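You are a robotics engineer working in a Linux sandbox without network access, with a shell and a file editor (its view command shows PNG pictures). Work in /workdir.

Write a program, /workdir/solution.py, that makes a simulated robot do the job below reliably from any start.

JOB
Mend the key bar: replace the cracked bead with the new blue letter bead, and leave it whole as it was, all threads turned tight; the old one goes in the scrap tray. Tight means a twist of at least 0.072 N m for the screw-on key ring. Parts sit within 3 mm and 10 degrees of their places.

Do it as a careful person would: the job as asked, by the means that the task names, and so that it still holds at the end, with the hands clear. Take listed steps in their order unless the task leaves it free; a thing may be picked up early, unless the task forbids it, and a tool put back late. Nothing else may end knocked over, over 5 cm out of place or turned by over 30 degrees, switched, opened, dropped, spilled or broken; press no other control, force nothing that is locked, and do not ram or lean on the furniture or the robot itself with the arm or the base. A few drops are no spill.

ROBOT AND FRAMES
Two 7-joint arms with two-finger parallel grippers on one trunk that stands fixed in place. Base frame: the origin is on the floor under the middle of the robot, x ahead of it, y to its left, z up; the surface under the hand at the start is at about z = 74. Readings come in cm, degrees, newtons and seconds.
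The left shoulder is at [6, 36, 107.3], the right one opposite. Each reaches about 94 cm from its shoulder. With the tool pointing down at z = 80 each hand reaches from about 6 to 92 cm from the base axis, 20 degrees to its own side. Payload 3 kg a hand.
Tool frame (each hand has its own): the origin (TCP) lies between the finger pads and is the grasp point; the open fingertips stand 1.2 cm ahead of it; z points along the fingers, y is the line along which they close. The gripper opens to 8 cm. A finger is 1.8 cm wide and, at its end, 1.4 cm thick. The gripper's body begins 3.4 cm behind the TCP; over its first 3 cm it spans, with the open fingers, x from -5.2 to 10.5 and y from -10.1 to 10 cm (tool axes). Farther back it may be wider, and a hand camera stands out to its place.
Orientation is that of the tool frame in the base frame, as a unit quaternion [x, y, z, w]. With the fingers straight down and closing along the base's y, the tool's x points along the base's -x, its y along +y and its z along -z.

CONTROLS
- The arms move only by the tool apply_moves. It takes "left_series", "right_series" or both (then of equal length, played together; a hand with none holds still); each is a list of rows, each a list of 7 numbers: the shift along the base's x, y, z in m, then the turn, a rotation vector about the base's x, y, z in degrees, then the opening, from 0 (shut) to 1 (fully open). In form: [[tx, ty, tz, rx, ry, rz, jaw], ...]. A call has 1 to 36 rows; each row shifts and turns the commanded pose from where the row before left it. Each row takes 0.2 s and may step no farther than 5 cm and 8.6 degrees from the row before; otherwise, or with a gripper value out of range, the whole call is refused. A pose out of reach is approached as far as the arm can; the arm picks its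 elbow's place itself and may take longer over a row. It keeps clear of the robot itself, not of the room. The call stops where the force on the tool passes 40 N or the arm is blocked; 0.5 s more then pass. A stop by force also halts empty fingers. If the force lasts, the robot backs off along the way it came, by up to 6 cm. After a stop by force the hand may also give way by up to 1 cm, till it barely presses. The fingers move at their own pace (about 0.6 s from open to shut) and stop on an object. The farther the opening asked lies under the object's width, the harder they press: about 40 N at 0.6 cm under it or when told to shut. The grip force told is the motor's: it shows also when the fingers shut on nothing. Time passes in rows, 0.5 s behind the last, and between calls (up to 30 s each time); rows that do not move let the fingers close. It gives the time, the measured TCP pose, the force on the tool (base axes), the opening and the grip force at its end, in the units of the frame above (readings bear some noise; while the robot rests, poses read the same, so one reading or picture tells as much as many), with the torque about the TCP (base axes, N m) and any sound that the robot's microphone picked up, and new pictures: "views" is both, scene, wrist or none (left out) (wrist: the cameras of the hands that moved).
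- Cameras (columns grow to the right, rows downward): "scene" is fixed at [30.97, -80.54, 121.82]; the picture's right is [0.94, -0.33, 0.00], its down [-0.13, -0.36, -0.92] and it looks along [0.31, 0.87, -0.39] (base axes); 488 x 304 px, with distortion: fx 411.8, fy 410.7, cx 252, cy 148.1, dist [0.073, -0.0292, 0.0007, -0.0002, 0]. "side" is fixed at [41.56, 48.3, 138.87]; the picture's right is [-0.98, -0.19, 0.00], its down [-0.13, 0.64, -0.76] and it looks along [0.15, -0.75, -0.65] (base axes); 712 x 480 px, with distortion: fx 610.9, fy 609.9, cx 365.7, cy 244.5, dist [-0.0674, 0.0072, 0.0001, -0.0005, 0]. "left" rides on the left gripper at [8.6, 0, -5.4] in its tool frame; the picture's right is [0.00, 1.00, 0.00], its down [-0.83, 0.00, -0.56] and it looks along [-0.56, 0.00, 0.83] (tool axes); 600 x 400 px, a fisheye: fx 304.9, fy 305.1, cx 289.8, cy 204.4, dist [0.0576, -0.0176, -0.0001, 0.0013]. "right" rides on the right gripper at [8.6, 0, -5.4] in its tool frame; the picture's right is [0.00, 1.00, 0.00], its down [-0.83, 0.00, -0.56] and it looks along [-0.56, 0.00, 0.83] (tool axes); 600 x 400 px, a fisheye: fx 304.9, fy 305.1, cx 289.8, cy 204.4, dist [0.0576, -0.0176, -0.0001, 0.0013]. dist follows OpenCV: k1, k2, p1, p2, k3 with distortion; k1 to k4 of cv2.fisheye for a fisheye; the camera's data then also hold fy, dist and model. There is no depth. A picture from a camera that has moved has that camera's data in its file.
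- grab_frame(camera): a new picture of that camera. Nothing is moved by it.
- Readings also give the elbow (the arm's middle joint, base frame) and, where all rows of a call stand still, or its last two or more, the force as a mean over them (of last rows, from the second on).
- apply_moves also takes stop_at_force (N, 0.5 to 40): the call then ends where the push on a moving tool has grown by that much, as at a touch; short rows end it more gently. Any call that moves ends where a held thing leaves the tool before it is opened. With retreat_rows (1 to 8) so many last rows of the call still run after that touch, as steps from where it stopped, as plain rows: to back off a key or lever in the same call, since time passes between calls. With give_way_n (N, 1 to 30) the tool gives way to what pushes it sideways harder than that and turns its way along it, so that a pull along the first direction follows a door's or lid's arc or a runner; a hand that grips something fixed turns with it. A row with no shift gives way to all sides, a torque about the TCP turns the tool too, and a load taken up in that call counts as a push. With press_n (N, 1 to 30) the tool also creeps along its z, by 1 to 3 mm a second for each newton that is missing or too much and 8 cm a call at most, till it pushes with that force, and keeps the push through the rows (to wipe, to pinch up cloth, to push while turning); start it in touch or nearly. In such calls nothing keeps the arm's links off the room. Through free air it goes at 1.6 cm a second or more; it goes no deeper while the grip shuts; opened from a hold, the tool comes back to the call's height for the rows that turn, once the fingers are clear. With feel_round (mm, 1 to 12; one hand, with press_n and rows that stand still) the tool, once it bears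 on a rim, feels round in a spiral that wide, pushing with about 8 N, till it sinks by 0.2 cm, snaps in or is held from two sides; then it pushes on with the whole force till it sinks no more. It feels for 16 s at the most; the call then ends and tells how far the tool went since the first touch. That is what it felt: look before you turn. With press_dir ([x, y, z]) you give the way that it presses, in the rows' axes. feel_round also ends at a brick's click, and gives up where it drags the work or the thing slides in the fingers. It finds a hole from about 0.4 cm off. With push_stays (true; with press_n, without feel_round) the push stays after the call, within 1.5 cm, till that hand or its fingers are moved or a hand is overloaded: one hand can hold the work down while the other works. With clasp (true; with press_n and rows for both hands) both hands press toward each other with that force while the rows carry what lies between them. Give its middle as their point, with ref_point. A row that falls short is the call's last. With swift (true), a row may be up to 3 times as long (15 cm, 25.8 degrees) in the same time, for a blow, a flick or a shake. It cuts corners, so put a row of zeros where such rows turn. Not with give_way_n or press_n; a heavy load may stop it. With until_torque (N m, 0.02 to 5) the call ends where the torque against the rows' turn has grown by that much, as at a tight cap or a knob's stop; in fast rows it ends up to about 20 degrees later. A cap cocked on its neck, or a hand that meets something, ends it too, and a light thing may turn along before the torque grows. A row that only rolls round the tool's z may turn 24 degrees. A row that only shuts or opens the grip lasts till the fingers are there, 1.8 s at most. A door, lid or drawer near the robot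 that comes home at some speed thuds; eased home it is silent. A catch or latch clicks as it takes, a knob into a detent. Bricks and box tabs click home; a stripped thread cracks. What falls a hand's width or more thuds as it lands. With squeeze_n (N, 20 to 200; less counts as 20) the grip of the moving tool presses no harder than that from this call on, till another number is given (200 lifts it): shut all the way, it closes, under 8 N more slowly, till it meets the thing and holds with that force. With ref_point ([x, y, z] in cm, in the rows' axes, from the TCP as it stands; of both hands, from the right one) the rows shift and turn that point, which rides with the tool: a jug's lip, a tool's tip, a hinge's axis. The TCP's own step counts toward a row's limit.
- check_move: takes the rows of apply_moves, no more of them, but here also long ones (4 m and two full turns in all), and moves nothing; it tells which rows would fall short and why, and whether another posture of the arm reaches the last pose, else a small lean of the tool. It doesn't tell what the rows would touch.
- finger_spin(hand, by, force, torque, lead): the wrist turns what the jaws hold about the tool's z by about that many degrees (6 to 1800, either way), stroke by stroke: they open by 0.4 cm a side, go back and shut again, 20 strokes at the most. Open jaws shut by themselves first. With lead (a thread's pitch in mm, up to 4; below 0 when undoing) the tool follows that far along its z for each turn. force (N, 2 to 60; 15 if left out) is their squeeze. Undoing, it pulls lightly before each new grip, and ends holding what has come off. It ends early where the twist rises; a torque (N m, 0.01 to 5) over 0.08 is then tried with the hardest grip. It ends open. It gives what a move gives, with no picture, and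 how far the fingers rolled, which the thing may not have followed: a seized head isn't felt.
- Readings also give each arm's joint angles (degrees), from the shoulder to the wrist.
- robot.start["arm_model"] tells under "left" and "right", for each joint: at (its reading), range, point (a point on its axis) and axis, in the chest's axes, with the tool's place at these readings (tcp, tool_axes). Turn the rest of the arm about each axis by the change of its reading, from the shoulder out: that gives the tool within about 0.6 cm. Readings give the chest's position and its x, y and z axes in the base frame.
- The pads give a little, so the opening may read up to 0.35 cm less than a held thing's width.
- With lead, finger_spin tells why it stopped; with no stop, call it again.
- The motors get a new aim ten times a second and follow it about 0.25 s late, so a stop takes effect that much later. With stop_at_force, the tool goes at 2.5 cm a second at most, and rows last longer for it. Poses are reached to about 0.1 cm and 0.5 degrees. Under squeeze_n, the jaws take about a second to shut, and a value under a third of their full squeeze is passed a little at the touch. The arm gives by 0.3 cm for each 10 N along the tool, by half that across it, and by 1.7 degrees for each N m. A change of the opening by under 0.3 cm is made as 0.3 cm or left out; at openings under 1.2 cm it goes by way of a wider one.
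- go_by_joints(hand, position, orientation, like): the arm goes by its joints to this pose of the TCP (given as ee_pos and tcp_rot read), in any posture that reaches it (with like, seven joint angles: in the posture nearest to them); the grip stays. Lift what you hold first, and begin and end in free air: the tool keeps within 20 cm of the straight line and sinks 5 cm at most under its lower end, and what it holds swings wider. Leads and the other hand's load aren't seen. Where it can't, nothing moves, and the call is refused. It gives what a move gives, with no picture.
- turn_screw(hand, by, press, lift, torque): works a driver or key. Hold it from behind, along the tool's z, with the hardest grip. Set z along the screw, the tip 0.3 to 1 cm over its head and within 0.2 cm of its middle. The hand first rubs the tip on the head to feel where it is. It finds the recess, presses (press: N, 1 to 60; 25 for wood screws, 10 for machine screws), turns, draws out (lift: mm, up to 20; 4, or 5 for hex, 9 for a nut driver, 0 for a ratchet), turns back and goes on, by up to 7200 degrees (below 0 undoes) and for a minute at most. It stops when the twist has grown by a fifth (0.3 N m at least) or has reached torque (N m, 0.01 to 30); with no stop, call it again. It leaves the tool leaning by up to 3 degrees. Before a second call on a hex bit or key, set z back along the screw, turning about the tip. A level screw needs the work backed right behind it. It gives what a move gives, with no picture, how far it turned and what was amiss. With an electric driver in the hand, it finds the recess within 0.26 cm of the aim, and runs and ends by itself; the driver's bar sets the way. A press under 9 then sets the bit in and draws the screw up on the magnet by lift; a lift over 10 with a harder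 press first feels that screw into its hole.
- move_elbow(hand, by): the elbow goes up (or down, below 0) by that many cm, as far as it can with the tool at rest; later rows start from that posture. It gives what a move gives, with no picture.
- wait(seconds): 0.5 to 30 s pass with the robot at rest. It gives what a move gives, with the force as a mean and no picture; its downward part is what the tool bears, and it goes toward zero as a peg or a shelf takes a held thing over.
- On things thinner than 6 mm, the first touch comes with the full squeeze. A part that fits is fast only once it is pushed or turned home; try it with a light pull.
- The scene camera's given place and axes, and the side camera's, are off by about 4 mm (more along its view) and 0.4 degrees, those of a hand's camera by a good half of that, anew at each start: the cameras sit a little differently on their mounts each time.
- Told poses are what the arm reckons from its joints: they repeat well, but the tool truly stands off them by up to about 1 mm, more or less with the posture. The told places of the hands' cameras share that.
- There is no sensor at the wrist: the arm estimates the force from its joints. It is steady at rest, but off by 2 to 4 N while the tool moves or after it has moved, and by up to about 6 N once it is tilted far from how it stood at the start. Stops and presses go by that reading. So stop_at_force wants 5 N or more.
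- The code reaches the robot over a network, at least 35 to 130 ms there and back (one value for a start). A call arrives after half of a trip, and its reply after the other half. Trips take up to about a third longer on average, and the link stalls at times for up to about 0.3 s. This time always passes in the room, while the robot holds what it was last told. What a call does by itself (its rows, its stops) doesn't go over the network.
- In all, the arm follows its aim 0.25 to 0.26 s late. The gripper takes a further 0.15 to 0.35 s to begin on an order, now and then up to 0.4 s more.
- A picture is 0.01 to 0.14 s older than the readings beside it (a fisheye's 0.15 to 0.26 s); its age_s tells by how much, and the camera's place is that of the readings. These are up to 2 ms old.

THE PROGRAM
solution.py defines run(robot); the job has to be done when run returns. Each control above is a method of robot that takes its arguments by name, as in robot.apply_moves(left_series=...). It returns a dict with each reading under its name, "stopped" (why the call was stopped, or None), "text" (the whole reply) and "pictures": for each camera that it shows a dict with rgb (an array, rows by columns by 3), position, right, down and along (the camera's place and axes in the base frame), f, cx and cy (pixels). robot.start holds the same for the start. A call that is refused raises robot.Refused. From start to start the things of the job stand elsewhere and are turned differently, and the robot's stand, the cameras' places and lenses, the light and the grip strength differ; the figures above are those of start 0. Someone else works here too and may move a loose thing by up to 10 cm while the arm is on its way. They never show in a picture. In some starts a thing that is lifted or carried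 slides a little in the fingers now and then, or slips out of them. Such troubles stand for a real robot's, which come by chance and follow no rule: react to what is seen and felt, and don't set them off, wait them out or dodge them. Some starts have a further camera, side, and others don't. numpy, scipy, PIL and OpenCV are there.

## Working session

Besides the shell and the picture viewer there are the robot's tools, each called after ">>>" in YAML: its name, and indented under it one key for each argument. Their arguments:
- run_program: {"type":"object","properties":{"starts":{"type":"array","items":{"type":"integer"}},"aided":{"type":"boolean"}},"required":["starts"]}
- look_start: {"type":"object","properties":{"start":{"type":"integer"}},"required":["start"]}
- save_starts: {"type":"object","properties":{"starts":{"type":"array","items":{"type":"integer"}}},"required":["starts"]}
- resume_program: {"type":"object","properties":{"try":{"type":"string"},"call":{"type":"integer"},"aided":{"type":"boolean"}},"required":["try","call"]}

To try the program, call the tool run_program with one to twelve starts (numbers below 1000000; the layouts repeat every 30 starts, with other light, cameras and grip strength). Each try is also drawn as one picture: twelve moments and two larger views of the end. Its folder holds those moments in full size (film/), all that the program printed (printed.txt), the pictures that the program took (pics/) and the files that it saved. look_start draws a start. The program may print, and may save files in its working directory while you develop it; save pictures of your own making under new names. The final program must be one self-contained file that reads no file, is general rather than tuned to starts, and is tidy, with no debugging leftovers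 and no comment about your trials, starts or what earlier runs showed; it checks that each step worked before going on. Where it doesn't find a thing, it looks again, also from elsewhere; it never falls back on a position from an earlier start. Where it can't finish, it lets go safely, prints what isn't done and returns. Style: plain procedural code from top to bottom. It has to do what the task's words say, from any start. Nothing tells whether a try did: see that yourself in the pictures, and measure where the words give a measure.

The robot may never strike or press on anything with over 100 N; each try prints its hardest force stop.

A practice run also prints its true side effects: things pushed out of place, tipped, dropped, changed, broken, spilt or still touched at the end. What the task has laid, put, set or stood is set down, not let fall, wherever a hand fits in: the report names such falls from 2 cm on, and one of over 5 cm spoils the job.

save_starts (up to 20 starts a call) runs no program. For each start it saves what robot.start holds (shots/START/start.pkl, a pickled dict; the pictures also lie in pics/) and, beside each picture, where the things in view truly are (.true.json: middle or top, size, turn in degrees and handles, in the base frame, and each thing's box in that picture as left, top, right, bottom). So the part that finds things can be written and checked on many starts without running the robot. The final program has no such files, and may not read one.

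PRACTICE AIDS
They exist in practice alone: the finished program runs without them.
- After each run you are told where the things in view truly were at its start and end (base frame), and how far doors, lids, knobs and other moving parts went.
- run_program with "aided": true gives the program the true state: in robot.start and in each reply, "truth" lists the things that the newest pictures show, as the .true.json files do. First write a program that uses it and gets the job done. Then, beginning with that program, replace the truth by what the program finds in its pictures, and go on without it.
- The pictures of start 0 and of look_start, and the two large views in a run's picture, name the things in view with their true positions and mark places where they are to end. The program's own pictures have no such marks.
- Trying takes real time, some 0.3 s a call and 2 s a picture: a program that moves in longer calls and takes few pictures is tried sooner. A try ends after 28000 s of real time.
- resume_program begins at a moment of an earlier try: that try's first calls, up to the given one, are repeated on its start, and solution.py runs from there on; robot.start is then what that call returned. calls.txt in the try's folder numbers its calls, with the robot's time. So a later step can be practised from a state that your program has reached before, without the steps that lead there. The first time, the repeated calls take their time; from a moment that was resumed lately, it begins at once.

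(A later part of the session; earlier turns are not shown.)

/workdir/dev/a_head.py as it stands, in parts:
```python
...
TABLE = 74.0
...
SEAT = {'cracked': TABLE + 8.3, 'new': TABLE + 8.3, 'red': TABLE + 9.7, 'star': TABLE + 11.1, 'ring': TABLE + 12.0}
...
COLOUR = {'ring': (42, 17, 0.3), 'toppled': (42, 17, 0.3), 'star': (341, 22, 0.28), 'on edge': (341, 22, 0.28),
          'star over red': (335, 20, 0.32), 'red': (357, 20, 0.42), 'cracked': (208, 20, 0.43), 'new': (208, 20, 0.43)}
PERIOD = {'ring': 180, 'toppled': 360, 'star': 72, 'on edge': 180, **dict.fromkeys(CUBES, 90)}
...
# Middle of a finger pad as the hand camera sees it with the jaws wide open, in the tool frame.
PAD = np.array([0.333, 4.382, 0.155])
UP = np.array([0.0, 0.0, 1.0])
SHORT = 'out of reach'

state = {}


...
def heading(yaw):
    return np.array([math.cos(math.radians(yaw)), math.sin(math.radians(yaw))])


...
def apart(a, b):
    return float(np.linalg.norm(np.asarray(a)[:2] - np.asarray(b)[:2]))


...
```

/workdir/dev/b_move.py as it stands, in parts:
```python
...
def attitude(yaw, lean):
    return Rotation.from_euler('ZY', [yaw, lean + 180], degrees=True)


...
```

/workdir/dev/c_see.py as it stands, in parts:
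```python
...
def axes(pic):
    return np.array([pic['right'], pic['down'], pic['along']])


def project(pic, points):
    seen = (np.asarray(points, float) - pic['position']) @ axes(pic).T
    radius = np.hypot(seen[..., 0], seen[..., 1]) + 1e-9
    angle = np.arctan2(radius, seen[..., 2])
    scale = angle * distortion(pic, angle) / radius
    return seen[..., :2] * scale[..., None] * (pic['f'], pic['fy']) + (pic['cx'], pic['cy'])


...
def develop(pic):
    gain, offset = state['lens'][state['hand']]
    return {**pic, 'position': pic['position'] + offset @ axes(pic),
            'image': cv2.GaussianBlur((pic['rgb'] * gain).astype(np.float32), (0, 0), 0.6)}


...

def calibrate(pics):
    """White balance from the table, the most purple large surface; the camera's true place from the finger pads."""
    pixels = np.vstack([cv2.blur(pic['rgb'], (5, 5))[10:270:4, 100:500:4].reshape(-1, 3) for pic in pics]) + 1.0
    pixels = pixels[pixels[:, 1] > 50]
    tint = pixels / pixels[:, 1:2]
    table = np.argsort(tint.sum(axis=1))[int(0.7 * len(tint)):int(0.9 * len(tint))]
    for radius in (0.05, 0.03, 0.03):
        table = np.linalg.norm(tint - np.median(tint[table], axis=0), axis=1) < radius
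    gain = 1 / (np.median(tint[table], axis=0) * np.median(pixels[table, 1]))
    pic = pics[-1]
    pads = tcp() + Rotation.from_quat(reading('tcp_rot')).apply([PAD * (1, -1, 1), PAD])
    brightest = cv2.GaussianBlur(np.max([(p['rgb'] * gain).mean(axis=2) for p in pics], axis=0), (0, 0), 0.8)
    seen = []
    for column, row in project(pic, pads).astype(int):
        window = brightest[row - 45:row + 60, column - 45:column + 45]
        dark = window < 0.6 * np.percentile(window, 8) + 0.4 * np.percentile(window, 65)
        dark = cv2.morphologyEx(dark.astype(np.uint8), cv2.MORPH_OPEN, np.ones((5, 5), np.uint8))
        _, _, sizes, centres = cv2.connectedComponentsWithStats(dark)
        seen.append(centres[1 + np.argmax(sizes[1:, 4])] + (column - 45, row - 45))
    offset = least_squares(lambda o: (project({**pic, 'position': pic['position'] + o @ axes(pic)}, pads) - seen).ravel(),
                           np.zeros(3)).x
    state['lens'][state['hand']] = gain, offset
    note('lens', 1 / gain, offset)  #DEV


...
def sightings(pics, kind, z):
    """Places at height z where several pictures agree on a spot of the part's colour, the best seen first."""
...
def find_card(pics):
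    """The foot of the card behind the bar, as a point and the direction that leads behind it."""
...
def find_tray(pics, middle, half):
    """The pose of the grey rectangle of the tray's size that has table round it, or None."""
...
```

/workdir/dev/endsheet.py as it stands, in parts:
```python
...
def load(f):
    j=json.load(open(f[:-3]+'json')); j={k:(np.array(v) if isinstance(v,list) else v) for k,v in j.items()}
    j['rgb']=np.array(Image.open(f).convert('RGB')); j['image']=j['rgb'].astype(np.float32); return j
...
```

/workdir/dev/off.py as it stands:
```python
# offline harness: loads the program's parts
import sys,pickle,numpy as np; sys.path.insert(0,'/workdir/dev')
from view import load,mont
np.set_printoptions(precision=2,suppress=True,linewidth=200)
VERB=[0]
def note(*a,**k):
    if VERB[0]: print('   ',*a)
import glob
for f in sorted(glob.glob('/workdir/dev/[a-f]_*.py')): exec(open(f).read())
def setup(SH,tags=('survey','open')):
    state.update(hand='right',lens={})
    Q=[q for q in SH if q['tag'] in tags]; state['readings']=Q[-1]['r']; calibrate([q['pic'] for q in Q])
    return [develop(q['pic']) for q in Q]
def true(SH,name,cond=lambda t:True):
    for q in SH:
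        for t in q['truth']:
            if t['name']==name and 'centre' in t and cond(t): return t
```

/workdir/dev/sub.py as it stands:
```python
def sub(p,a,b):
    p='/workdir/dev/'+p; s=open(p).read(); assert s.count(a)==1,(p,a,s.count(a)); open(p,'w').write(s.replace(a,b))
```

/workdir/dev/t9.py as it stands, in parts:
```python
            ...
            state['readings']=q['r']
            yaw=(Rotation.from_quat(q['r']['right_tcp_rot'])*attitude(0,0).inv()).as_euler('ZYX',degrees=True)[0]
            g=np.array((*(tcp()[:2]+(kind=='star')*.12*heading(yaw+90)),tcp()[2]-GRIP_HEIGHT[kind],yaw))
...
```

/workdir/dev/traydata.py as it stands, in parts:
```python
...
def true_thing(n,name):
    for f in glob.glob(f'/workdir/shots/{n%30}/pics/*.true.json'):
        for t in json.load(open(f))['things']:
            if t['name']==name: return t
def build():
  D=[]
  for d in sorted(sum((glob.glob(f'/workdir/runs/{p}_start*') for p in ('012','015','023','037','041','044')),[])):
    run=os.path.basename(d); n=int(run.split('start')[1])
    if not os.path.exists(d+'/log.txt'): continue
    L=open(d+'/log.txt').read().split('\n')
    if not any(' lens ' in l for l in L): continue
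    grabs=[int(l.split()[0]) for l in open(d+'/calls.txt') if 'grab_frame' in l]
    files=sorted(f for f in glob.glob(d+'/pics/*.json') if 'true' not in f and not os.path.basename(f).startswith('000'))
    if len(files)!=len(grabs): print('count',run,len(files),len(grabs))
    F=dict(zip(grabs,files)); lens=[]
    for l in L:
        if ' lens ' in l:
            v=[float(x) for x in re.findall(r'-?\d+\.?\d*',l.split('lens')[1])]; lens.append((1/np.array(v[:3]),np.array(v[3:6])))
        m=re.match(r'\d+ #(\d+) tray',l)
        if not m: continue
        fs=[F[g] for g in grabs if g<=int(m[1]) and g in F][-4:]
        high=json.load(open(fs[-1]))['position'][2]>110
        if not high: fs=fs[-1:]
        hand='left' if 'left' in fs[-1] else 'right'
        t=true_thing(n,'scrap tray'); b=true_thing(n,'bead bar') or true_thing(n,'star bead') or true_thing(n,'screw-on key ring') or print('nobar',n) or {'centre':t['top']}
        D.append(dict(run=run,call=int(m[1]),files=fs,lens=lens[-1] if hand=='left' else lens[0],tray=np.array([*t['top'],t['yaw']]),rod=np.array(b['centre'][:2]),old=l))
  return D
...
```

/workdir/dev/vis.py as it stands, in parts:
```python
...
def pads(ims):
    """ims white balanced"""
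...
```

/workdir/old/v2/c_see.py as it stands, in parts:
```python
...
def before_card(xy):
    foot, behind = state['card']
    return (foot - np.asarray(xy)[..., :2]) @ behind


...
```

View /workdir/v/l426b.png

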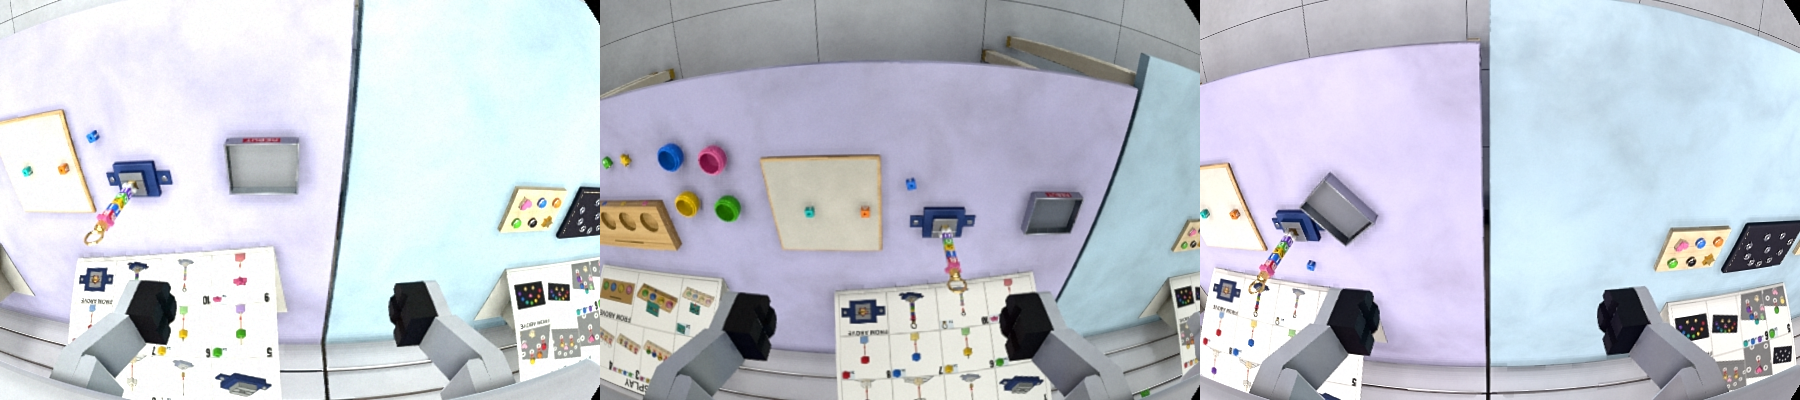

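```bash
cd /workdir; python3 - <<'E'
from PIL import Image
import glob
W=Image.new('RGB',(1200,400))
for i,f in enumerate(['354/pics/000_side','302/pics/000_side']): W.paste(Image.open(f'/workdir/shots/{f}.png').resize((600,400)),((i%3)*600,(i//3)*400))
W.save('/workdir/v/l426b.png')
E
cat dev/wrap.py; cat build.sh
```

```text
# ---- dev logging
np.set_printoptions(precision=2, suppress=True, linewidth=250)
LOG = open('log.txt', 'w'); DEV = {'n': 0, 'truth': [], 'clock': 0, 'pic': 0}
TN = {'ring': 'screw-on key ring', 'toppled': 'screw-on key ring', 'star': 'star bead', 'on edge': 'star bead', 'red': 'letter bead', 'new': 'letter bead', 'cracked': 'cracked bead'}
def _tr(name, near):
    c = [t for t in DEV['truth'] if t['name'] == name and 'centre' in t]
    return min(c, key=lambda t: np.linalg.norm(np.array(t['centre']) - near)) if c else None
def note(*a, part=None, pose=None, held=None, rod=None, everything=None):
    o = ' '.join(str(x) for x in a).replace('array', '').replace('np.float64', '')
    if part:
        t = _tr(TN[part], pose[:3] + (0, 0, .7))
        if t: o += f"  ERR {pose - (*t['centre'][:2], t['foot_top_z'][0], nearest(t['yaw'] + 180 * (part == 'star'), PERIOD[part], pose[3]))} tilt{t['tilt']}"
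    if rod:
        t = _tr('bead bar', np.zeros(3))
        if t: o += f"  ERR {state['rod'] - t['centre'][:2]} yaw{t['yaw']} tilt{t['tilt']}"
    if held and DEV.get('aided'):
        state['robot'].grab_frame(camera=state['hand'])
        t = _tr(TN[held], tcp() - (0, 0, .7)); b = _tr('bead bar', np.zeros(3))
        if t: o += f"  HELD {np.array([*t['centre'][:2], t['foot_top_z'][0]]) - tcp()} yaw{t['yaw']} tilt{t['tilt']}"
        st = _tr('star bead', tcp())
        if st and held == 'ring' and apart(st['centre'], tcp()) < 3: o += f" STAR{st['yaw']} RED{_tr('letter bead', tcp())['yaw']}"
        if b and apart(b['centre'], tcp()) < 3: o += f" BAR z{b['foot_top_z'][0]} yaw{b['yaw']} tilt{b['tilt']}"
    print(f"{DEV['clock']:.0f} #{DEV['n']} {o}", file=LOG, flush=True)
class Wrap:
    def __init__(s, r): s.r = r; s.start = r.start; s.Refused = r.Refused; DEV['aided'] = 'truth' in r.start
    def __getattr__(s, name):
        def f(**k):
            try: r = getattr(s.r, name)(**k)
            except s.r.Refused as e:
                note('REFUSED', name, e, str(k)[:300]); raise
            DEV['n'] += 1; DEV['clock'] = r.get('clock', DEV['clock'])
            if name == 'grab_frame': DEV['truth'] = r.get('truth', [])
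            h = [l for l in r['text'].split('\n') if 'heard' in l]
            if name == 'apply_moves' and (r['stopped'] or h): note('STOP', (r['stopped'] or '')[:70], h or '', r[state['hand'] + '_ee_pos'], r[state['hand'] + '_wrist_force'])
            if name == 'apply_moves' and SHORT in r['text']: note('SHORT', [l for l in r['text'].split('\n') if SHORT in l][0][50:200], r[state['hand'] + '_ee_pos'], aim())
            return r
        return f
def restore(robot, rod, loose, home=None, hand='right'):
    import pickle
    old = pickle.load(open('/workdir/shots/0/start.pkl', 'rb')) if 'arm_model' not in robot.start else robot.start
    robot.start = {**{k: old[k] for k in ('arm_model',)}, **robot.start}
    begin(robot); state['hand'] = hand; state['undone'] = .35; state['others'] = []
    state['letter'] = pickle.load(open('/workdir/dev/letters.pkl', 'rb'))
    state['rod'] = np.array(rod, float); state['card'] = state['rod'] + (60, 0), heading(0)
    for h in ('left', 'right'): state['gap'][h] = state['readings'][h + '_finger_gap']
    if state['gap'][hand] < 3: go(gap=3.7)
    go(z=max(OVER_RING, aim()[2])); go(gap=8)
    state['views'] = survey(); state['card'] = find_card(state['views']); state['tray'] = find_tray(state['views'], state['rod'] + (0, 3), 32)
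    state['loose'] = {k: np.array([*v, TABLE, 90.]) for k, v in loose.items()}
    state['home'] = home or dict(ring=90, star=94, red=93, cracked=93, new=93)
def yaws_now(tag):
    if not DEV['aided']: return
    r = state['robot'].grab_frame(camera=state['hand'])
    T = sorted([t for t in r['truth'] if 'centre' in t and apart(t['centre'], state['rod']) < 1.5], key=lambda t: t['foot_top_z'][0])
    note(tag, [(t['name'][:2], int(t['yaw'])) for t in T], 'barz', T[0]['foot_top_z'][0] if T else None, reading('finger_gap'), reading('wrist_force'))
def let_fall(kind, xy, z, yaw, lean):
    travel(xy, max(z, LOW), yaw, lean); lower(z); go(gap=5); state['held'] = None
    state['loose'][kind] = np.array([*tcp()[:2], TABLE, 0]); rise(); go(lean=0); note('=== FELL', kind, held=kind)
def shot(tag):
    from PIL import Image
    Image.fromarray(state['robot'].grab_frame(camera='scene')['pictures']['scene']['rgb']).save(f'{tag}.png')
_run = run
def run(robot):
    try: (DEVRUN if 'DEVRUN' in globals() else _run)(Wrap(robot))
    except Exception:
        import traceback; note(traceback.format_exc()); print(traceback.format_exc()[-600:])
    if DEV['aided']:
        for c in ('right', 'scene'):
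            r = robot.grab_frame(camera=c)
            note(c, [(t['name'][:6], t['yaw'], t['tilt'], t['foot_top_z'][0]) for t in r['truth'] if 'centre' in t and 'rod' in state and apart(t['centre'], state['rod']) < 1.5])
    note('END')
#!/bin/bash
cd /workdir
if [ "$1" = final ]; then cat dev/[a-f]_*.py | grep -v '#DEV$' > solution.py
else cat dev/[a-f]_*.py dev/wrap.py $2 > solution.py; fi
python3 -m pyflakes solution.py 2>/dev/null; python3 -m py_compile solution.py; wc -l solution.py
```

View /workdir/v/l426b.png

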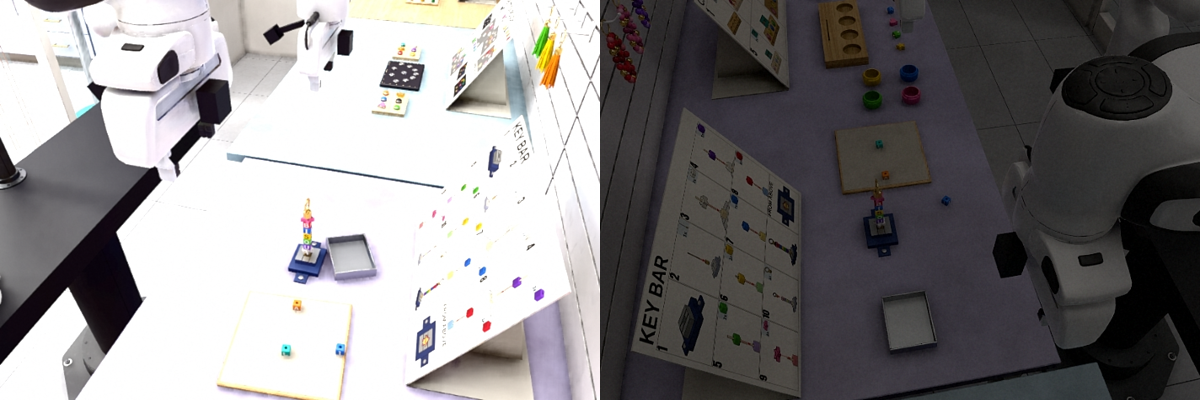

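```bash
cd /workdir; cat > dev/wb3.py <<'E'
exec(open('/workdir/dev/tp.py').read())
seen=pickle.load(open('/workdir/dev/clip.pkl','rb'))
def survey_pics(run,hand):
    d='/workdir/runs/'+run
    fs=[f for f in sorted(glob.glob(d+f'/pics/*_{hand}.json')) if 'true' not in f and not os.path.basename(f).startswith('000')][:4]
    P=[]
    for f in fs:
        p=json.load(open(f)); p={k:np.array(v) if isinstance(v,list) else v for k,v in p.items()}
        p['rgb']=cv2.imread(f[:-4]+'png')[:,:,::-1].copy(); P.append(p)
    return P
def table_colour(pics):
    pixels = np.vstack([cv2.blur(pic['rgb'], (5, 5))[10:270:4, 100:500:4].reshape(-1, 3) for pic in pics]) + 1.0
    pixels = pixels[pixels[:, 1] > 50]
    tint = pixels / pixels[:, 1:2]
    table = np.argsort(tint.sum(axis=1))[int(0.7 * len(tint)):int(0.9 * len(tint))]
    for radius in (0.05, 0.03, 0.03):
        table = np.linalg.norm(tint - np.median(tint[table], axis=0), axis=1) < radius
    return np.median(tint[table], axis=0) * np.median(pixels[table, 1])
if __name__=='__main__':
    R=[]
    for (n,hand),v in seen.items():
        P=survey_pics(v[0],hand); t=table_colour(P)
        g=np.median(np.vstack([p['rgb'][394:400,230:350].reshape(-1,3) for p in P]),axis=0)
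        g=np.mean(np.vstack([p['rgb'][394:400,230:350].reshape(-1,3) for p in P]),axis=0)
        r=t/g; R.append([r[0]/r[1],r[2]/r[1],r[1],t[1],t[2],g[1],n,hand=='left'])
    R=np.array(R); np.set_printoptions(precision=3)
    for h in (0,1):
        B=R[R[:,7]==h]; print(np.percentile(B[:,:6],[0,2,10,50,90,98,100],axis=0))
    print(R[R[:,6]==426])
E
python3 dev/wb3.py
```

```text
[[  1.001   1.139   0.788 126.    142.017 138.309]
 [  1.004   1.149   0.818 139.2   156.191 143.945]
 [  1.011   1.157   0.85  148.    170.301 159.673]
 [  1.017   1.17    0.906 169.    194.264 187.575]
 [  1.024   1.183   0.974 189.5   220.526 210.085]
 [  1.031   1.189   1.018 200.9   235.28  223.65 ]
 [  1.046   1.19    1.095 209.    243.084 230.547]]
[[  1.004   0.991   0.863 127.    148.336 127.33 ]
 [  1.013   1.065   0.894 130.92  153.951 138.414]
 [  1.023   1.141   0.919 148.8   170.13  153.521]
 [  1.026   1.152   0.974 170.    198.292 171.944]
 [  1.028   1.162   1.039 191.4   226.141 201.851]
 [  1.033   1.167   1.057 225.2   243.162 224.553]
 [  1.036   1.169   1.058 256.    256.    242.542]]
[[  1.012   1.18    0.904 169.    201.5   187.029 426.      0.   ]
 [  1.004   0.991   1.055 256.    256.    242.542 426.      1.   ]]
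```

```bash
cd /workdir; cat > dev/wb4.py <<'E'
__name__='x'
exec(open('/workdir/dev/wb3.py').read())
acc=[];R=[]
for (n,hand),v in seen.items():
    P=survey_pics(v[0],hand); t=table_colour(P)
    m=cv2.blur(np.mean([p['rgb'] for p in P],axis=0),(3,3))
    if n!=426: acc.append((m/t)[260:].astype(np.float32))
A=np.array(acc)
tint=A[...,[0,2]]/(A[...,1:2]+1e-3)
sd=tint.std(axis=0).max(axis=2); lev=A[...,1].mean(axis=0)
out=np.vstack([np.clip(A.mean(0)*170,0,255),np.repeat(np.clip(sd*6000,0,255)[...,None],3,2)]).astype(np.uint8)
cv2.imwrite('/workdir/v/hand.png',cv2.resize(out[:,:,::-1],None,fx=2,fy=2))
np.save('/workdir/dev/handstat.npy',np.dstack([lev,sd]))
E
python3 dev/wb4.py
```

```text
(no output)
```

View /workdir/v/hand.png

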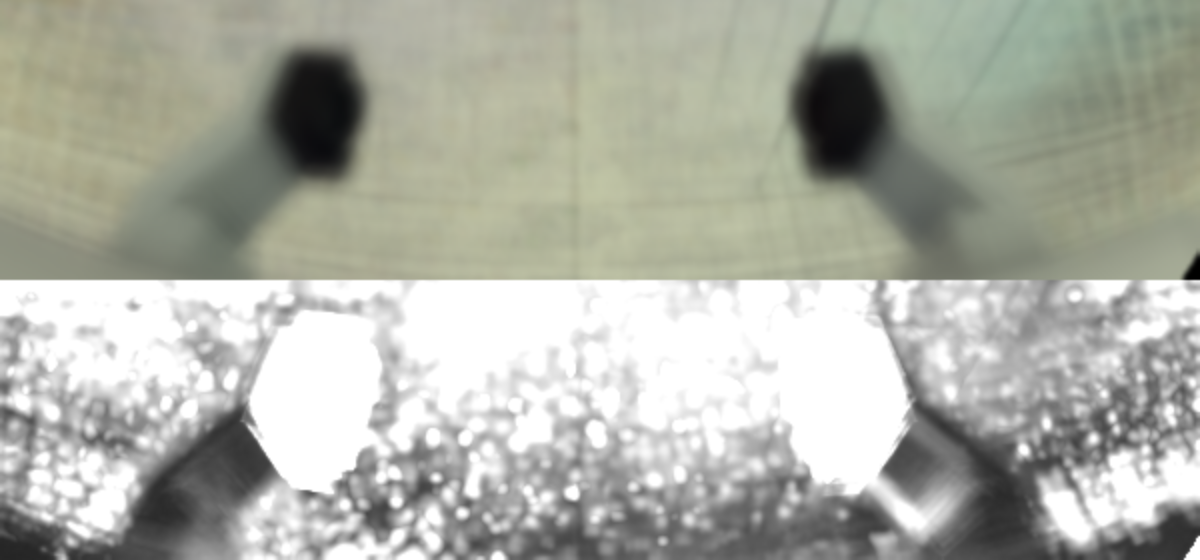

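```bash
cd /workdir; cat > dev/wb5.py <<'E'
__name__='x'
exec(open('/workdir/dev/wb3.py').read())
R=[]
for (n,hand),v in seen.items():
    P=survey_pics(v[0],hand); t=table_colour(P)
    g=np.median([p['rgb'][365:390,85:125] for p in P],axis=(0,1,2))+1.0
    g=np.mean([p['rgb'][365:390,85:125] for p in P],axis=(0,1,2))+1.0
    r=t/g; R.append([r[0]/r[1],r[2]/r[1],r[1],*g,n,hand=='left'])
R=np.array(R); np.set_printoptions(precision=3)
for h in (0,1):
    B=R[(R[:,7]==h)&(R[:,6]!=426)]; print(np.percentile(B[:,:6],[0,2,10,50,90,98,100],axis=0))
print(R[R[:,6]==426])
E
python3 dev/wb5.py; grep -h ' things ' runs/0[456]*/log.txt | awk '{print}' | sed 's/.*things//' | cut -c1-110 | grep -c '\[1\. 0\.\]\|1\., 0\.'; grep -h ' things ' runs/0[456]*/log.txt | sed 's/.*things//' | cut -c1-110 | grep '13[0-9]\.\|12[0-9]\.' | head
```

```text
[[  1.04    1.088   1.1    87.049  85.63   82.296]
 [  1.045   1.095   1.196  89.707  94.097  98.575]
 [  1.053   1.101   1.277 100.272 103.839 108.929]
 [  1.06    1.115   1.397 117.911 120.673 124.081]
 [  1.072   1.127   1.517 134.506 137.996 146.398]
 [  1.08    1.134   1.598 149.451 157.144 164.087]
 [  1.087   1.153   1.654 174.117 170.084 182.37 ]]
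[[  1.058   1.103   1.227  90.304  96.665 101.271]
 [  1.061   1.105   1.251  91.61   96.759 101.709]
 [  1.065   1.109   1.284 100.01  100.72  103.101]
 [  1.073   1.119   1.397 113.534 121.223 121.827]
 [  1.083   1.131   1.544 135.276 142.064 144.246]
 [  1.088   1.135   1.591 140.052 149.582 160.983]
 [  1.089   1.136   1.638 141.224 149.912 168.015]]
[[  1.066   1.111   1.533 106.529 110.27  118.386 426.      0.   ]
 [  1.081   0.927   1.342 176.465 190.809 205.78  426.      1.   ]]
7
```

```bash
cd /workdir/dev; mkdir -p ../bak2 && cp [a-f]_*.py ../bak2/ && cat > /tmp/ed.py <<'E'
exec(open('/workdir/dev/sub.py').read())
sub('a_head.py', """PAD = np.array([0.333, 4.382, 0.155])
""", """PAD = np.array([0.333, 4.382, 0.155])

# The level from which a colour channel is blown out, and the table's colour over that of the fingers' grey links.
BLOWN_OUT = 250
TABLE_OVER_LINK = np.array([1.49, 1.4, 1.56])
""")
sub('c_see.py', """    gain, offset = state['lens'][state['hand']]
    return {**pic, 'position': pic['position'] + offset @ axes(pic),
            'image': cv2.GaussianBlur((pic['rgb'] * gain).astype(np.float32), (0, 0), 0.6)}
""", """    \"\"\"Corrects a picture's place and colours. What is blown out is taken to be as bright as the table at least.\"\"\"
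    gain, offset = state['lens'][state['hand']]
    image = np.maximum(pic['rgb'] * gain, pic['rgb'] >= BLOWN_OUT).astype(np.float32)
    return {**pic, 'position': pic['position'] + offset @ axes(pic), 'image': cv2.GaussianBlur(image, (0, 0), 0.6)}
""")
sub('c_see.py', """def calibrate(pics):
    \"\"\"White balance from the table, the most purple large surface; the camera's true place from the finger pads.\"\"\"
    pixels = np.vstack([cv2.blur(pic['rgb'], (5, 5))[10:270:4, 100:500:4].reshape(-1, 3) for pic in pics]) + 1.0
    pixels = pixels[pixels[:, 1] > 50]
""", """def table_colour(pics):
    \"\"\"The colour of the table, the most purple large surface. If that dazzles the camera, a finger's link tells it.\"\"\"
    pixels = np.vstack([cv2.blur(pic['rgb'] + 1.0, (5, 5))[10:270:4, 100:500:4].reshape(-1, 3) for pic in pics])
    if np.percentile(pixels[:, 2], 60) > BLOWN_OUT:
        return TABLE_OVER_LINK * np.mean([pic['rgb'][365:390, 85:125] for pic in pics], axis=(0, 1, 2))
    pixels = pixels[pixels[:, 1] > 0.3 * np.median(pixels[:, 1])]
""")
sub('c_see.py', """    gain = 1 / (np.median(tint[table], axis=0) * np.median(pixels[table, 1]))
    pic = pics[-1]
""", """    return np.median(tint[table], axis=0) * np.median(pixels[table, 1])


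def calibrate(pics):
    \"\"\"Notes the camera's white balance, from the table, and its true place, from the finger pads.\"\"\"
    gain, pic = 1 / table_colour(pics), pics[-1]
""")
E
python3 /tmp/ed.py; cat > expo.py <<'E'
__name__='x'
src=open('/workdir/dev/wb3.py').read()
exec(src[:src.index('def table_colour')])
exec(open('/workdir/dev/traydata.py').read().split('def build')[0].split('\n',1)[1])
def expose(P,k,rng):
    if k==1: return P
    out=[]
    for p in P:
        im=p['rgb']*k+rng.normal(0,1.0 if k>1 else 1.3,p['rgb'].shape)
        out.append({**p,'rgb':np.clip(np.minimum(im,254+rng.normal(0,1,im.shape)).round(),0,255).astype(np.uint8)})
    return out
def study(P,hand,rod):
    state.update(hand=hand,lens={},readings={},rod=rod)
    p=P[-1]; A=axes(p); y=p['right']; 
    x=-.83*p['down']-.56*p['along']; x/=np.linalg.norm(x); 
    T=attitude(0,0)
    state['readings']={hand+'_ee_pos':p['position']-T.apply([8.6,0,-5.4]),hand+'_tcp_rot':T.as_quat()}
    calibrate(P); V=[develop(p) for p in P]
    stars=sightings(V,'star over red',SEAT['star']+.4)
    rods=[r for r in sightings(V,'ring',SEAT['ring']+1.3) if any(apart(r,s)<2.2 for s in stars)]
    card=find_card(V); state['card']=card if card is not None else (rod+(60,0),heading(0))
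    tray=find_tray(V,rod+(0,3),32)
    beads=[b for b in sightings(V,'new',TABLE+1.1) if before_card(b)>-.5 and apart(b,rod)<48]
    return dict(gain=state['lens'][hand][0],off=state['lens'][hand][1],rods=rods,card=float(before_card(rod)),tray=tray,beads=beads)
if len(sys.argv)>1:
  rng=np.random.default_rng(0); keys=[k for k in seen if k[1]==sys.argv[1]][::int(sys.argv[2])]
  for n,hand in keys:
    P=survey_pics(seen[n,hand][0],hand); b=true_thing(n,'bead bar') or true_thing(n,'star bead') or true_thing(n,'screw-on key ring')
    if not b: continue
    rod=np.array(b['centre'][:2]); base=study(P,hand,rod); o=f'{n:3d} '
    for level in (1,52,225,250,280):
        k=1 if level==1 else level*base['gain'][1]
        r=study(expose(P,k,rng),hand,rod)
        t='-' if r['tray'] is None else 'T' if base['tray'] is not None and apart(r['tray'],base['tray'])<.8 and abs(heading(r['tray'][3])@heading(base['tray'][3]))>.98 else '?'
        w=r['gain']*k/base['gain']
        o+=f"| {t} r{len(r['rods'])} b{len(r['beads'])} c{r['card']:4.1f} o{np.abs(r['off']-base['off']).max():.2f} w{np.abs(w/w[1]-1).max():.2f} "
    print(o,flush=True)
E
(python3 expo.py right 5 > /tmp/r.txt &) ; python3 expo.py left 2; python3 - <<'E'
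import sys; sys.argv=['x']
exec(open('/workdir/dev/expo.py').read())
VERB[0]=1
print(study(survey_pics('068_start426','left'),'left',np.array(true_thing(426,'bead bar')['centre'][:2])))
E
sleep 100; cat /tmp/r.txt
```

```text
 36 | T r0 b2 c16.1 o0.00 w0.00 | T r0 b4 c15.9 o0.00 w0.00 | T r0 b2 c15.7 o0.01 w0.02 | T r0 b3 c15.8 o0.01 w0.02 | T r0 b3 c60.0 o0.02 w0.02 
 14 | T r0 b3 c17.0 o0.00 w0.00 | T r0 b5 c17.0 o0.00 w0.00 | T r0 b2 c60.0 o0.00 w0.01 | T r0 b2 c60.0 o0.01 w0.01 | T r0 b2 c60.0 o0.01 w0.02 
 93 | T r0 b2 c16.6 o0.00 w0.00 | T r0 b2 c16.6 o0.00 w0.00 | T r0 b2 c60.0 o0.00 w0.01 | T r0 b2 c60.0 o0.01 w0.01 | T r0 b2 c60.0 o0.01 w0.02 
123 | T r0 b4 c16.7 o0.00 w0.00 | T r0 b4 c16.7 o0.00 w0.00 | T r0 b3 c 3.2 o0.04 w0.02 | T r0 b3 c 8.0 o0.06 w0.02 | T r0 b3 c60.0 o0.07 w0.02 
131 | T r0 b2 c20.0 o0.00 w0.00 | T r0 b5 c20.0 o0.00 w0.00 | T r0 b3 c20.0 o0.01 w0.01 | T r0 b2 c60.0 o0.01 w0.01 | T r0 b2 c60.0 o0.02 w0.02 
161 | T r0 b3 c20.1 o0.00 w0.00 | T r0 b5 c20.1 o0.00 w0.00 | T r0 b3 c60.0 o0.05 w0.01 | T r0 b2 c60.0 o0.05 w0.01 | T r0 b2 c60.0 o0.06 w0.02 
186 | T r0 b3 c15.7 o0.00 w0.00 | T r0 b2 c15.8 o0.00 w0.00 | T r0 b3 c60.0 o0.01 w0.01 | T r0 b3 c60.0 o0.01 w0.01 | T r0 b3 c60.0 o0.02 w0.03 
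333 | T r0 b2 c16.1 o0.00 w0.00 | T r0 b4 c16.1 o0.00 w0.00 | T r0 b2 c16.1 o0.01 w0.01 | T r0 b2 c60.0 o0.01 w0.01 | T r0 b2 c60.0 o0.02 w0.01 
306 | T r0 b2 c15.8 o0.00 w0.00 | T r0 b3 c15.8 o0.00 w0.00 | T r0 b3 c15.8 o0.02 w0.00 | T r0 b3 c15.8 o0.03 w0.01 | T r0 b2 c60.0 o0.03 w0.01 
363 | T r0 b2 c16.8 o0.00 w0.00 | T r0 b3 c16.8 o0.00 w0.00 | T r0 b2 c16.8 o0.01 w0.01 | T r0 b2 c60.0 o0.01 w0.01 | T r0 b2 c60.0 o0.01 w0.02 
371 | T r0 b2 c20.2 o0.00 w0.00 | T r0 b3 c20.2 o0.00 w0.00 | T r0 b2 c60.0 o0.01 w0.00 | T r0 b2 c60.0 o0.01 w0.01 | T r0 b2 c60.0 o0.01 w0.01 
393 | T r0 b2 c16.4 o0.00 w0.00 | T r0 b3 c16.4 o0.00 w0.00 | T r0 b2 c16.4 o0.01 w0.01 | T r0 b2 c16.4 o0.01 w0.01 | T r0 b2 c60.0 o0.02 w0.01 
401 | T r0 b2 c20.0 o0.00 w0.00 | T r0 b3 c19.9 o0.00 w0.00 | T r0 b2 c60.0 o0.01 w0.00 | T r0 b2 c60.0 o0.01 w0.01 | T r0 b2 c60.0 o0.02 w0.01 
426 | T r0 b3 c60.0 o0.00 w0.00 | - r0 b2 c60.0 o0.00 w0.20 | - r0 b3 c60.0 o0.00 w0.20 | - r0 b2 c60.0 o0.00 w0.20 | T r0 b2 c60.0 o0.00 w0.00 
434 | T r0 b3 c17.2 o0.00 w0.00 | T r0 b2 c17.2 o0.00 w0.00 | T r0 b3 c17.2 o0.01 w0.01 | T r0 b3 c60.0 o0.01 w0.01 | T r0 b3 c60.0 o0.01 w0.01 
    lens [261.44 265.73 319.46] [-0.01  0.1  -0.29]
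    tray [ 84.75  -1.    74.4  100.  ] 0.88
{'gain': array([0., 0., 0.]), 'off': array([-0.01,  0.1 , -0.29]), 'rods': [], 'card': 60.0, 'tray': array([ 84.75,  -1.  ,  74.4 , 100.  ]), 'beads': [array([64.84, -6.54]), array([ 90.28, -15.63]), array([77.72, -2.88])]}
 60 | T r1 b1 c15.4 o0.00 w0.00 | T r1 b1 c15.4 o0.00 w0.00 | T r1 b1 c60.0 o0.02 w0.01 | T r1 b1 c60.0 o0.02 w0.01 | - r1 b1 c60.0 o0.02 w0.00 
 71 | T r1 b1 c19.7 o0.00 w0.00 | T r1 b1 c19.7 o0.00 w0.00 | T r1 b1 c19.7 o0.04 w0.01 | T r1 b0 c 8.1 o0.05 w0.01 | T r1 b1 c60.0 o0.06 w0.00 
  0 | T r1 b2 c15.6 o0.00 w0.00 | T r1 b3 c15.6 o0.00 w0.00 | T r1 b4 c60.0 o0.00 w0.00 | T r1 b4 c60.0 o0.01 w0.01 | T r1 b4 c60.0 o0.01 w0.01 
 17 | T r1 b1 c15.1 o0.00 w0.00 | T r1 b2 c15.1 o0.00 w0.00 | T r1 b1 c60.0 o0.02 w0.01 | T r1 b1 c60.0 o0.02 w0.01 | - r1 b1 c60.0 o0.02 w0.01 
  7 | T r1 b1 c18.8 o0.00 w0.00 | T r1 b1 c18.8 o0.00 w0.00 | T r1 b1 c60.0 o0.04 w0.01 | T r1 b1 c60.0 o0.05 w0.01 | - r1 b1 c60.0 o0.05 w0.01 
  1 | T r1 b1 c16.3 o0.00 w0.00 | T r1 b2 c16.3 o0.00 w0.00 | T r1 b1 c16.2 o0.02 w0.02 | T r1 b1 c16.2 o0.03 w0.02 | T r1 b1 c60.0 o0.03 w0.02 
 34 | T r1 b1 c19.3 o0.00 w0.00 | T r1 b3 c19.3 o0.00 w0.00 | T r1 b1 c19.3 o0.01 w0.01 | T r1 b1 c60.0 o0.01 w0.01 | T r1 b1 c60.0 o0.02 w0.01 
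 46 | T r1 b1 c18.8 o0.00 w0.00 | T r1 b1 c18.9 o0.00 w0.00 | T r1 b1 c60.0 o0.02 w0.00 | T r1 b1 c60.0 o0.02 w0.01 | T r1 b1 c60.0 o0.03 w0.01 
 30 | T r1 b1 c15.3 o0.00 w0.00 | T r1 b2 c15.3 o0.00 w0.00 | T r1 b1 c60.0 o0.03 w0.01 | T r1 b1 c60.0 o0.04 w0.01 | - r1 b1 c60.0 o0.05 w0.01 
 53 | T r1 b1 c20.3 o0.00 w0.00 | T r1 b2 c20.3 o0.00 w0.00 | T r1 b1 c20.3 o0.01 w0.01 | T r1 b1 c60.0 o0.02 w0.01 | T r1 b1 c60.0 o0.02 w0.01 
 59 | T r1 b1 c16.2 o0.00 w0.00 | T r1 b2 c16.2 o0.00 w0.00 | T r1 b1 c60.0 o0.03 w0.00 | T r1 b1 c60.0 o0.03 w0.01 | T r1 b1 c60.0 o0.04 w0.01 
111 | T r1 b1 c14.0 o0.00 w0.00 | T r1 b2 c14.0 o0.00 w0.00 | T r1 b1 c14.0 o0.02 w0.01 | T r1 b1 c 8.4 o0.03 w0.01 | - r1 b1 c 7.9 o0.04 w0.01 
 93 | T r1 b1 c16.3 o0.00 w0.00 | T r1 b1 c16.3 o0.00 w0.00 | T r1 b1 c16.3 o0.00 w0.00 | T r1 b1 c60.0 o0.01 w0.01 | T r1 b1 c60.0 o0.01 w0.01 
123 | T r1 b1 c16.3 o0.00 w0.00 | T r1 b2 c16.3 o0.00 w0.00 | T r1 b4 c 8.3 o0.04 w0.01 | T r1 b2 c 7.4 o0.04 w0.01 | T r1 b2 c60.0 o0.05 w0.01 
129 | T r1 b1 c12.6 o0.00 w0.00 | T r1 b4 c12.6 o0.00 w0.00 | T r1 b1 c12.6 o0.02 w0.00 | T r1 b1 c12.6 o0.03 w0.00 | T r1 b1 c60.0 o0.04 w0.00 
152 | T r1 b1 c15.8 o0.00 w0.00 | T r1 b3 c15.8 o0.00 w0.00 | T r1 b1 c15.9 o0.03 w0.00 | T r1 b1 c60.0 o0.03 w0.00 | T r1 b1 c60.0 o0.03 w0.00 
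167 | T r1 b3 c15.2 o0.00 w0.00 | T r1 b2 c15.2 o0.00 w0.00 | T r1 b5 c60.0 o0.07 w0.02 | T r1 b7 c60.0 o0.07 w0.02 | - r1 b6 c60.0 o0.08 w0.01 
180 | T r1 b3 c15.6 o0.00 w0.00 | T r1 b4 c15.6 o0.00 w0.00 | T r1 b3 c15.5 o0.03 w0.02 | T r1 b6 c60.0 o0.03 w0.02 | - r1 b5 c60.0 o0.04 w0.02 
189 | T r1 b3 c12.6 o0.00 w0.00 | T r1 b3 c12.6 o0.00 w0.00 | T r1 b3 c12.6 o0.03 w0.01 | T r1 b3 c60.0 o0.03 w0.01 | T r1 b3 c60.0 o0.04 w0.01 
196 | T r1 b1 c18.9 o0.00 w0.00 | T r1 b3 c19.0 o0.00 w0.00 | T r1 b1 c19.0 o0.03 w0.00 | T r1 b1 c60.0 o0.03 w0.00 | T r1 b1 c60.0 o0.04 w0.00 
314 | T r1 b1 c17.1 o0.00 w0.00 | T r1 b4 c17.0 o0.00 w0.00 | T r1 b1 c60.0 o0.00 w0.01 | T r1 b1 c60.0 o0.01 w0.01 | T r1 b1 c60.0 o0.01 w0.01 
333 | T r1 b1 c16.5 o0.00 w0.00 | T r1 b2 c16.5 o0.00 w0.00 | T r1 b1 c16.5 o0.00 w0.00 | T r1 b1 c60.0 o0.01 w0.01 | T r1 b1 c60.0 o0.01 w0.01 
306 | T r1 b1 c15.7 o0.00 w0.00 | T r1 b3 c15.7 o0.00 w0.00 | T r1 b1 c15.7 o0.04 w0.00 | T r1 b1 c15.9 o0.05 w0.02 | T r1 b1 c60.0 o0.06 w0.02 
374 | T r1 b3 c16.9 o0.00 w0.00 | T r1 b2 c16.9 o0.00 w0.00 | T r1 b5 c60.0 o0.02 w0.01 | T r1 b5 c60.0 o0.03 w0.01 | T r1 b4 c60.0 o0.03 w0.01 
400 | T r1 b1 c16.6 o0.00 w0.00 | T r1 b3 c16.7 o0.00 w0.00 | T r1 b1 c60.0 o0.02 w0.02 | T r1 b1 c60.0 o0.03 w0.02 | T r1 b1 c60.0 o0.03 w0.02 
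405 | T r1 b1 c15.3 o0.00 w0.00 | T r1 b4 c15.2 o0.00 w0.00 | T r1 b1 c15.2 o0.02 w0.01 | T r1 b1 c60.0 o0.02 w0.01 | T r1 b1 c60.0 o0.03 w0.01 
410 | T r1 b1 c15.4 o0.00 w0.00 | T r1 b1 c15.4 o0.00 w0.00 | T r1 b1 c15.4 o0.00 w0.01 | T r1 b1 c60.0 o0.01 w0.01 | T r1 b1 c60.0 o0.01 w0.01 
415 | T r1 b1 c13.8 o0.00 w0.00 | T r1 b1 c13.8 o0.00 w0.00 | T r1 b1 c60.0 o0.03 w0.00 | T r1 b1 c60.0 o0.04 w0.02 | T r1 b1 c60.0 o0.05 w0.01 
420 | T r1 b1 c15.3 o0.00 w0.00 | T r1 b2 c15.3 o0.00 w0.00 | T r1 b1 c15.3 o0.01 w0.01 | T r1 b1 c60.0 o0.01 w0.00 | T r1 b1 c60.0 o0.01 w0.00 
425 | T r1 b2 c17.0 o0.00 w0.00 | T r1 b3 c17.0 o0.00 w0.00 | T r1 b2 c17.0 o0.01 w0.00 | T r1 b1 c60.0 o0.01 w0.00 | T r1 b1 c60.0 o0.01 w0.00 
430 | T r1 b1 c16.7 o0.00 w0.00 | T r1 b1 c16.6 o0.00 w0.00 | T r1 b1 c16.6 o0.03 w0.01 | T r1 b1 c60.0 o0.04 w0.01 | T r1 b1 c60.0 o0.05 w0.01 
435 | T r1 b1 c15.0 o0.00 w0.00 | T r1 b1 c15.0 o0.00 w0.00 | T r1 b1 c15.2 o0.03 w0.01 | T r1 b1 c60.0 o0.04 w0.01 | - r1 b1 c60.0 o0.04 w0.01 
```

```bash
cd /workdir/dev; cat > expo2.py <<'E'
import sys; sys.argv=['x']
exec(open('/workdir/dev/expo.py').read())
rng=np.random.default_rng(0); bad={}
for n,hand in [k for k in seen if k[1]=='right'][::3]:
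    P=survey_pics(seen[n,hand][0],hand); b=true_thing(n,'bead bar') or true_thing(n,'star bead') or true_thing(n,'screw-on key ring')
    if not b: continue
    rod=np.array(b['centre'][:2]); base=study(P,hand,rod); o=f"{n:3d} {(1/base['gain']).round()} "
    for level in (220,230,240,250):
        r=study(expose(P,level*base['gain'].min(),rng),hand,rod)
        ok=abs(r['card']-base['card'])<1 and r['tray'] is not None
        o+=' .' if ok else f" c{r['card']:.0f}"
    r=study(expose(P,52*base['gain'][1],rng),hand,rod)
    print(o,'   dark',[(x-rod).round() for x in r['beads']],'base',[(x-rod).round() for x in base['beads']],flush=True)
E
python3 expo2.py | sed 's/array//g'
```

```text
 60 [151. 149. 172.]  . . . .    dark [([-7.,  7.]), ([-0., -4.]), ([0., 3.])] base [([-7.,  7.])]
 66 [191. 190. 234.]  . . . .    dark [([12., -9.]), ([ 0., -3.]), ([-3., -1.]), ([0., 3.])] base [([12., -9.])]
 74 [178. 168. 192.]  . . . .    dark [([9., 5.]), ([-0., -3.])] base [([9., 5.])]
 84 [168. 178. 224.]  . . . .    dark [([ 11., -19.]), ([-0.,  3.])] base [([ 11., -19.]), ([-0., -4.])]
 11 [180. 172. 189.]  . . . .    dark [([13.,  5.]), ([-0., -3.]), ([ 3., -2.]), ([-2.,  1.])] base [([13.,  5.])]
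 17 [167. 156. 178.]  . . . c60    dark [([-1., -7.]), ([-0.,  3.])] base [([-1., -7.])]
  4 [169. 165. 185.]  . . . .    dark [([  3., -18.]), ([ 0., -3.]), ([-1.,  3.])] base [([  3., -18.])]
  9 [181. 177. 208.]  . . . .    dark [([-7., -3.]), ([-0., -3.]), ([-3.,  0.]), ([-1.,  4.])] base [([-7., -3.])]
 18 [187. 181. 211.]  . . . .    dark [([-10.,  -2.])] base [([-10.,  -2.])]
  2 [202. 201. 240.]  . . . .    dark [([-14.,  -5.])] base [([-14.,  -5.])]
 34 [196. 193. 231.]  . . . .    dark [([  3., -18.])] base [([  3., -18.])]
 42 [151. 148. 175.]  . . . .    dark [([ 8., -1.]), ([-0.,  3.])] base [([ 8., -1.])]
 47 [158. 154. 184.]  . . . .    dark [([-1., -7.]), ([ 0., -3.]), ([0., 3.]), ([-2.,  0.])] base [([-1., -7.]), ([-0.,  3.]), ([ 0., -3.])]
 22 [163. 160. 185.]  . . . .    dark [([-8.,  3.]), ([0., 3.]), ([ 1., -3.])] base [([-8.,  3.])]
 45 [179. 170. 196.]  . . . .    dark [([ -4., -15.])] base [([ -4., -15.])]
 53 [170. 161. 188.]  . . . .    dark [([-6.,  7.])] base [([-6.,  7.])]
 56 [160. 152. 168.]  . . . c60    dark [([-11., -17.])] base [([-11., -17.])]
 65 [163. 156. 185.]  . . . .    dark [([-0., -4.]), ([-19., -16.])] base [([-19., -16.]), ([0., 2.])]
110 [189. 181. 208.]  . . . .    dark [([-7., -2.])] base [([-7., -2.])]
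114 [185. 176. 192.]  . . . .    dark [([ 11., -19.])] base [([ 11., -19.])]
 93 [193. 178. 201.]  . . . .    dark [([ 9., -1.])] base [([ 9., -1.])]
121 [160. 157. 192.]  . . . .    dark [([-8., -6.]), ([0., 3.])] base [([-8., -6.])]
124 [187. 188. 219.]  . . . .    dark [([  3., -18.]), ([-0., -3.]), ([-3., -0.])] base [([  3., -18.])]
128 [180. 185. 221.]  . . . .    dark [([-6., -7.])] base [([-6., -7.])]
134 [163. 155. 177.]  . . . .    dark [([10.,  5.]), ([ 1., -3.])] base [([10.,  5.])]
152 [156. 156. 186.]  . . . .    dark [([-14.,  -5.]), ([ 0., -3.])] base [([-14.,  -5.])]
161 [149. 147. 180.]  . . . .    dark [([ 0., -3.]), ([14.,  6.]), ([-2., -1.]), ([-0.,  3.])] base [([14.,  6.])]
170 [174. 173. 204.]  . . . .    dark [([-7., -2.]), ([-1., -3.]), ([0., 3.])] base [([-7., -2.])]
179 [185. 173. 187.]  . . c60 c60    dark [([-13.,  -0.]), ([-0., -3.]), ([-2.,  1.])] base [([-13.,  -0.])]
184 [161. 154. 174.]  . . . .    dark [([  3., -18.])] base [([  3., -18.])]
189 [175. 171. 203.]  . . . .    dark [([-7., -3.]), ([-1., -2.]), ([-1.,  3.])] base [([-7., -3.]), ([-0., -3.]), ([-2., -1.])]
193 [157. 156. 184.]  . . . .    dark [([-9., -7.]), ([ 0., -3.]), ([-1.,  4.])] base [([-9., -7.])]
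199 [166. 161. 185.]  . . . .    dark [([-13., -28.]), ([-0., -3.]), ([-1.,  3.])] base [([-13., -28.])]
311 [176. 153. 166.]  c60 c60 c60 c60    dark [([14.,  6.])] base [([14.,  6.])]
319 [152. 141. 154.]  . c60 c60 c60    dark [([-13., -28.])] base [([-13., -28.])]
333 [179. 167. 189.]  . . . .    dark [([ 9., -1.]), ([ 1., -3.])] base [([ 9., -1.])]
344 [196. 181. 191.]  . . . c60    dark [([10.,  5.])] base [([10.,  5.])]
341 [176. 169. 194.]  . . . .    dark [([ 0., -3.]), ([13.,  5.]), ([-3., -1.])] base [([13.,  5.])]
371 [148. 141. 157.]  . . . .    dark [([13.,  6.])] base [([13.,  6.])]
377 [195. 186. 208.]  . . . .    dark [([-1., -7.])] base [([-1., -7.])]
400 [189. 184. 224.]  . . . .    dark [([-5., -6.]), ([-1., -3.])] base [([-5., -6.])]
403 [166. 163. 187.]  . . . .    dark [([-9., -7.]), ([-1., -3.]), ([-1.,  3.])] base [([-9., -7.])]
406 [156. 145. 167.]  . . . .    dark [([5., 2.])] base [([5., 2.])]
409 [134. 131. 156.]  . . . .    dark [([-13., -28.]), ([-2., -2.]), ([-0.,  3.])] base [([-13., -28.]), ([ 2., -3.])]
412 [199. 190. 213.]  . . . .    dark [([-8.,  3.])] base [([-8.,  3.])]
415 [161. 148. 162.]  . c60 c60 c60    dark [([ -1., -23.])] base [([ -1., -23.])]
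418 [160. 158. 185.]  . . . .    dark [([-5., -5.]), ([-0.,  3.])] base [([-5., -5.])]
421 [185. 185. 216.]  . . . .    dark [([-8., -6.]), ([-2., -1.]), ([-0.,  3.])] base [([-8., -6.])]
424 [185. 177. 211.]  . . . .    dark [([-0., -3.]), ([  3., -18.]), ([-3., -1.]), ([-1.,  3.])] base [([  3., -18.])]
427 [192. 188. 214.]  . . . .    dark [([-10.,   4.]), ([0., 3.])] base [([-10.,   4.])]
430 [182. 176. 201.]  . . . .    dark [([-5., -6.])] base [([-5., -6.])]
433 [208. 206. 235.]  . . . .    dark [([-9., -7.]), ([ 0., -3.])] base [([-9., -7.])]
```

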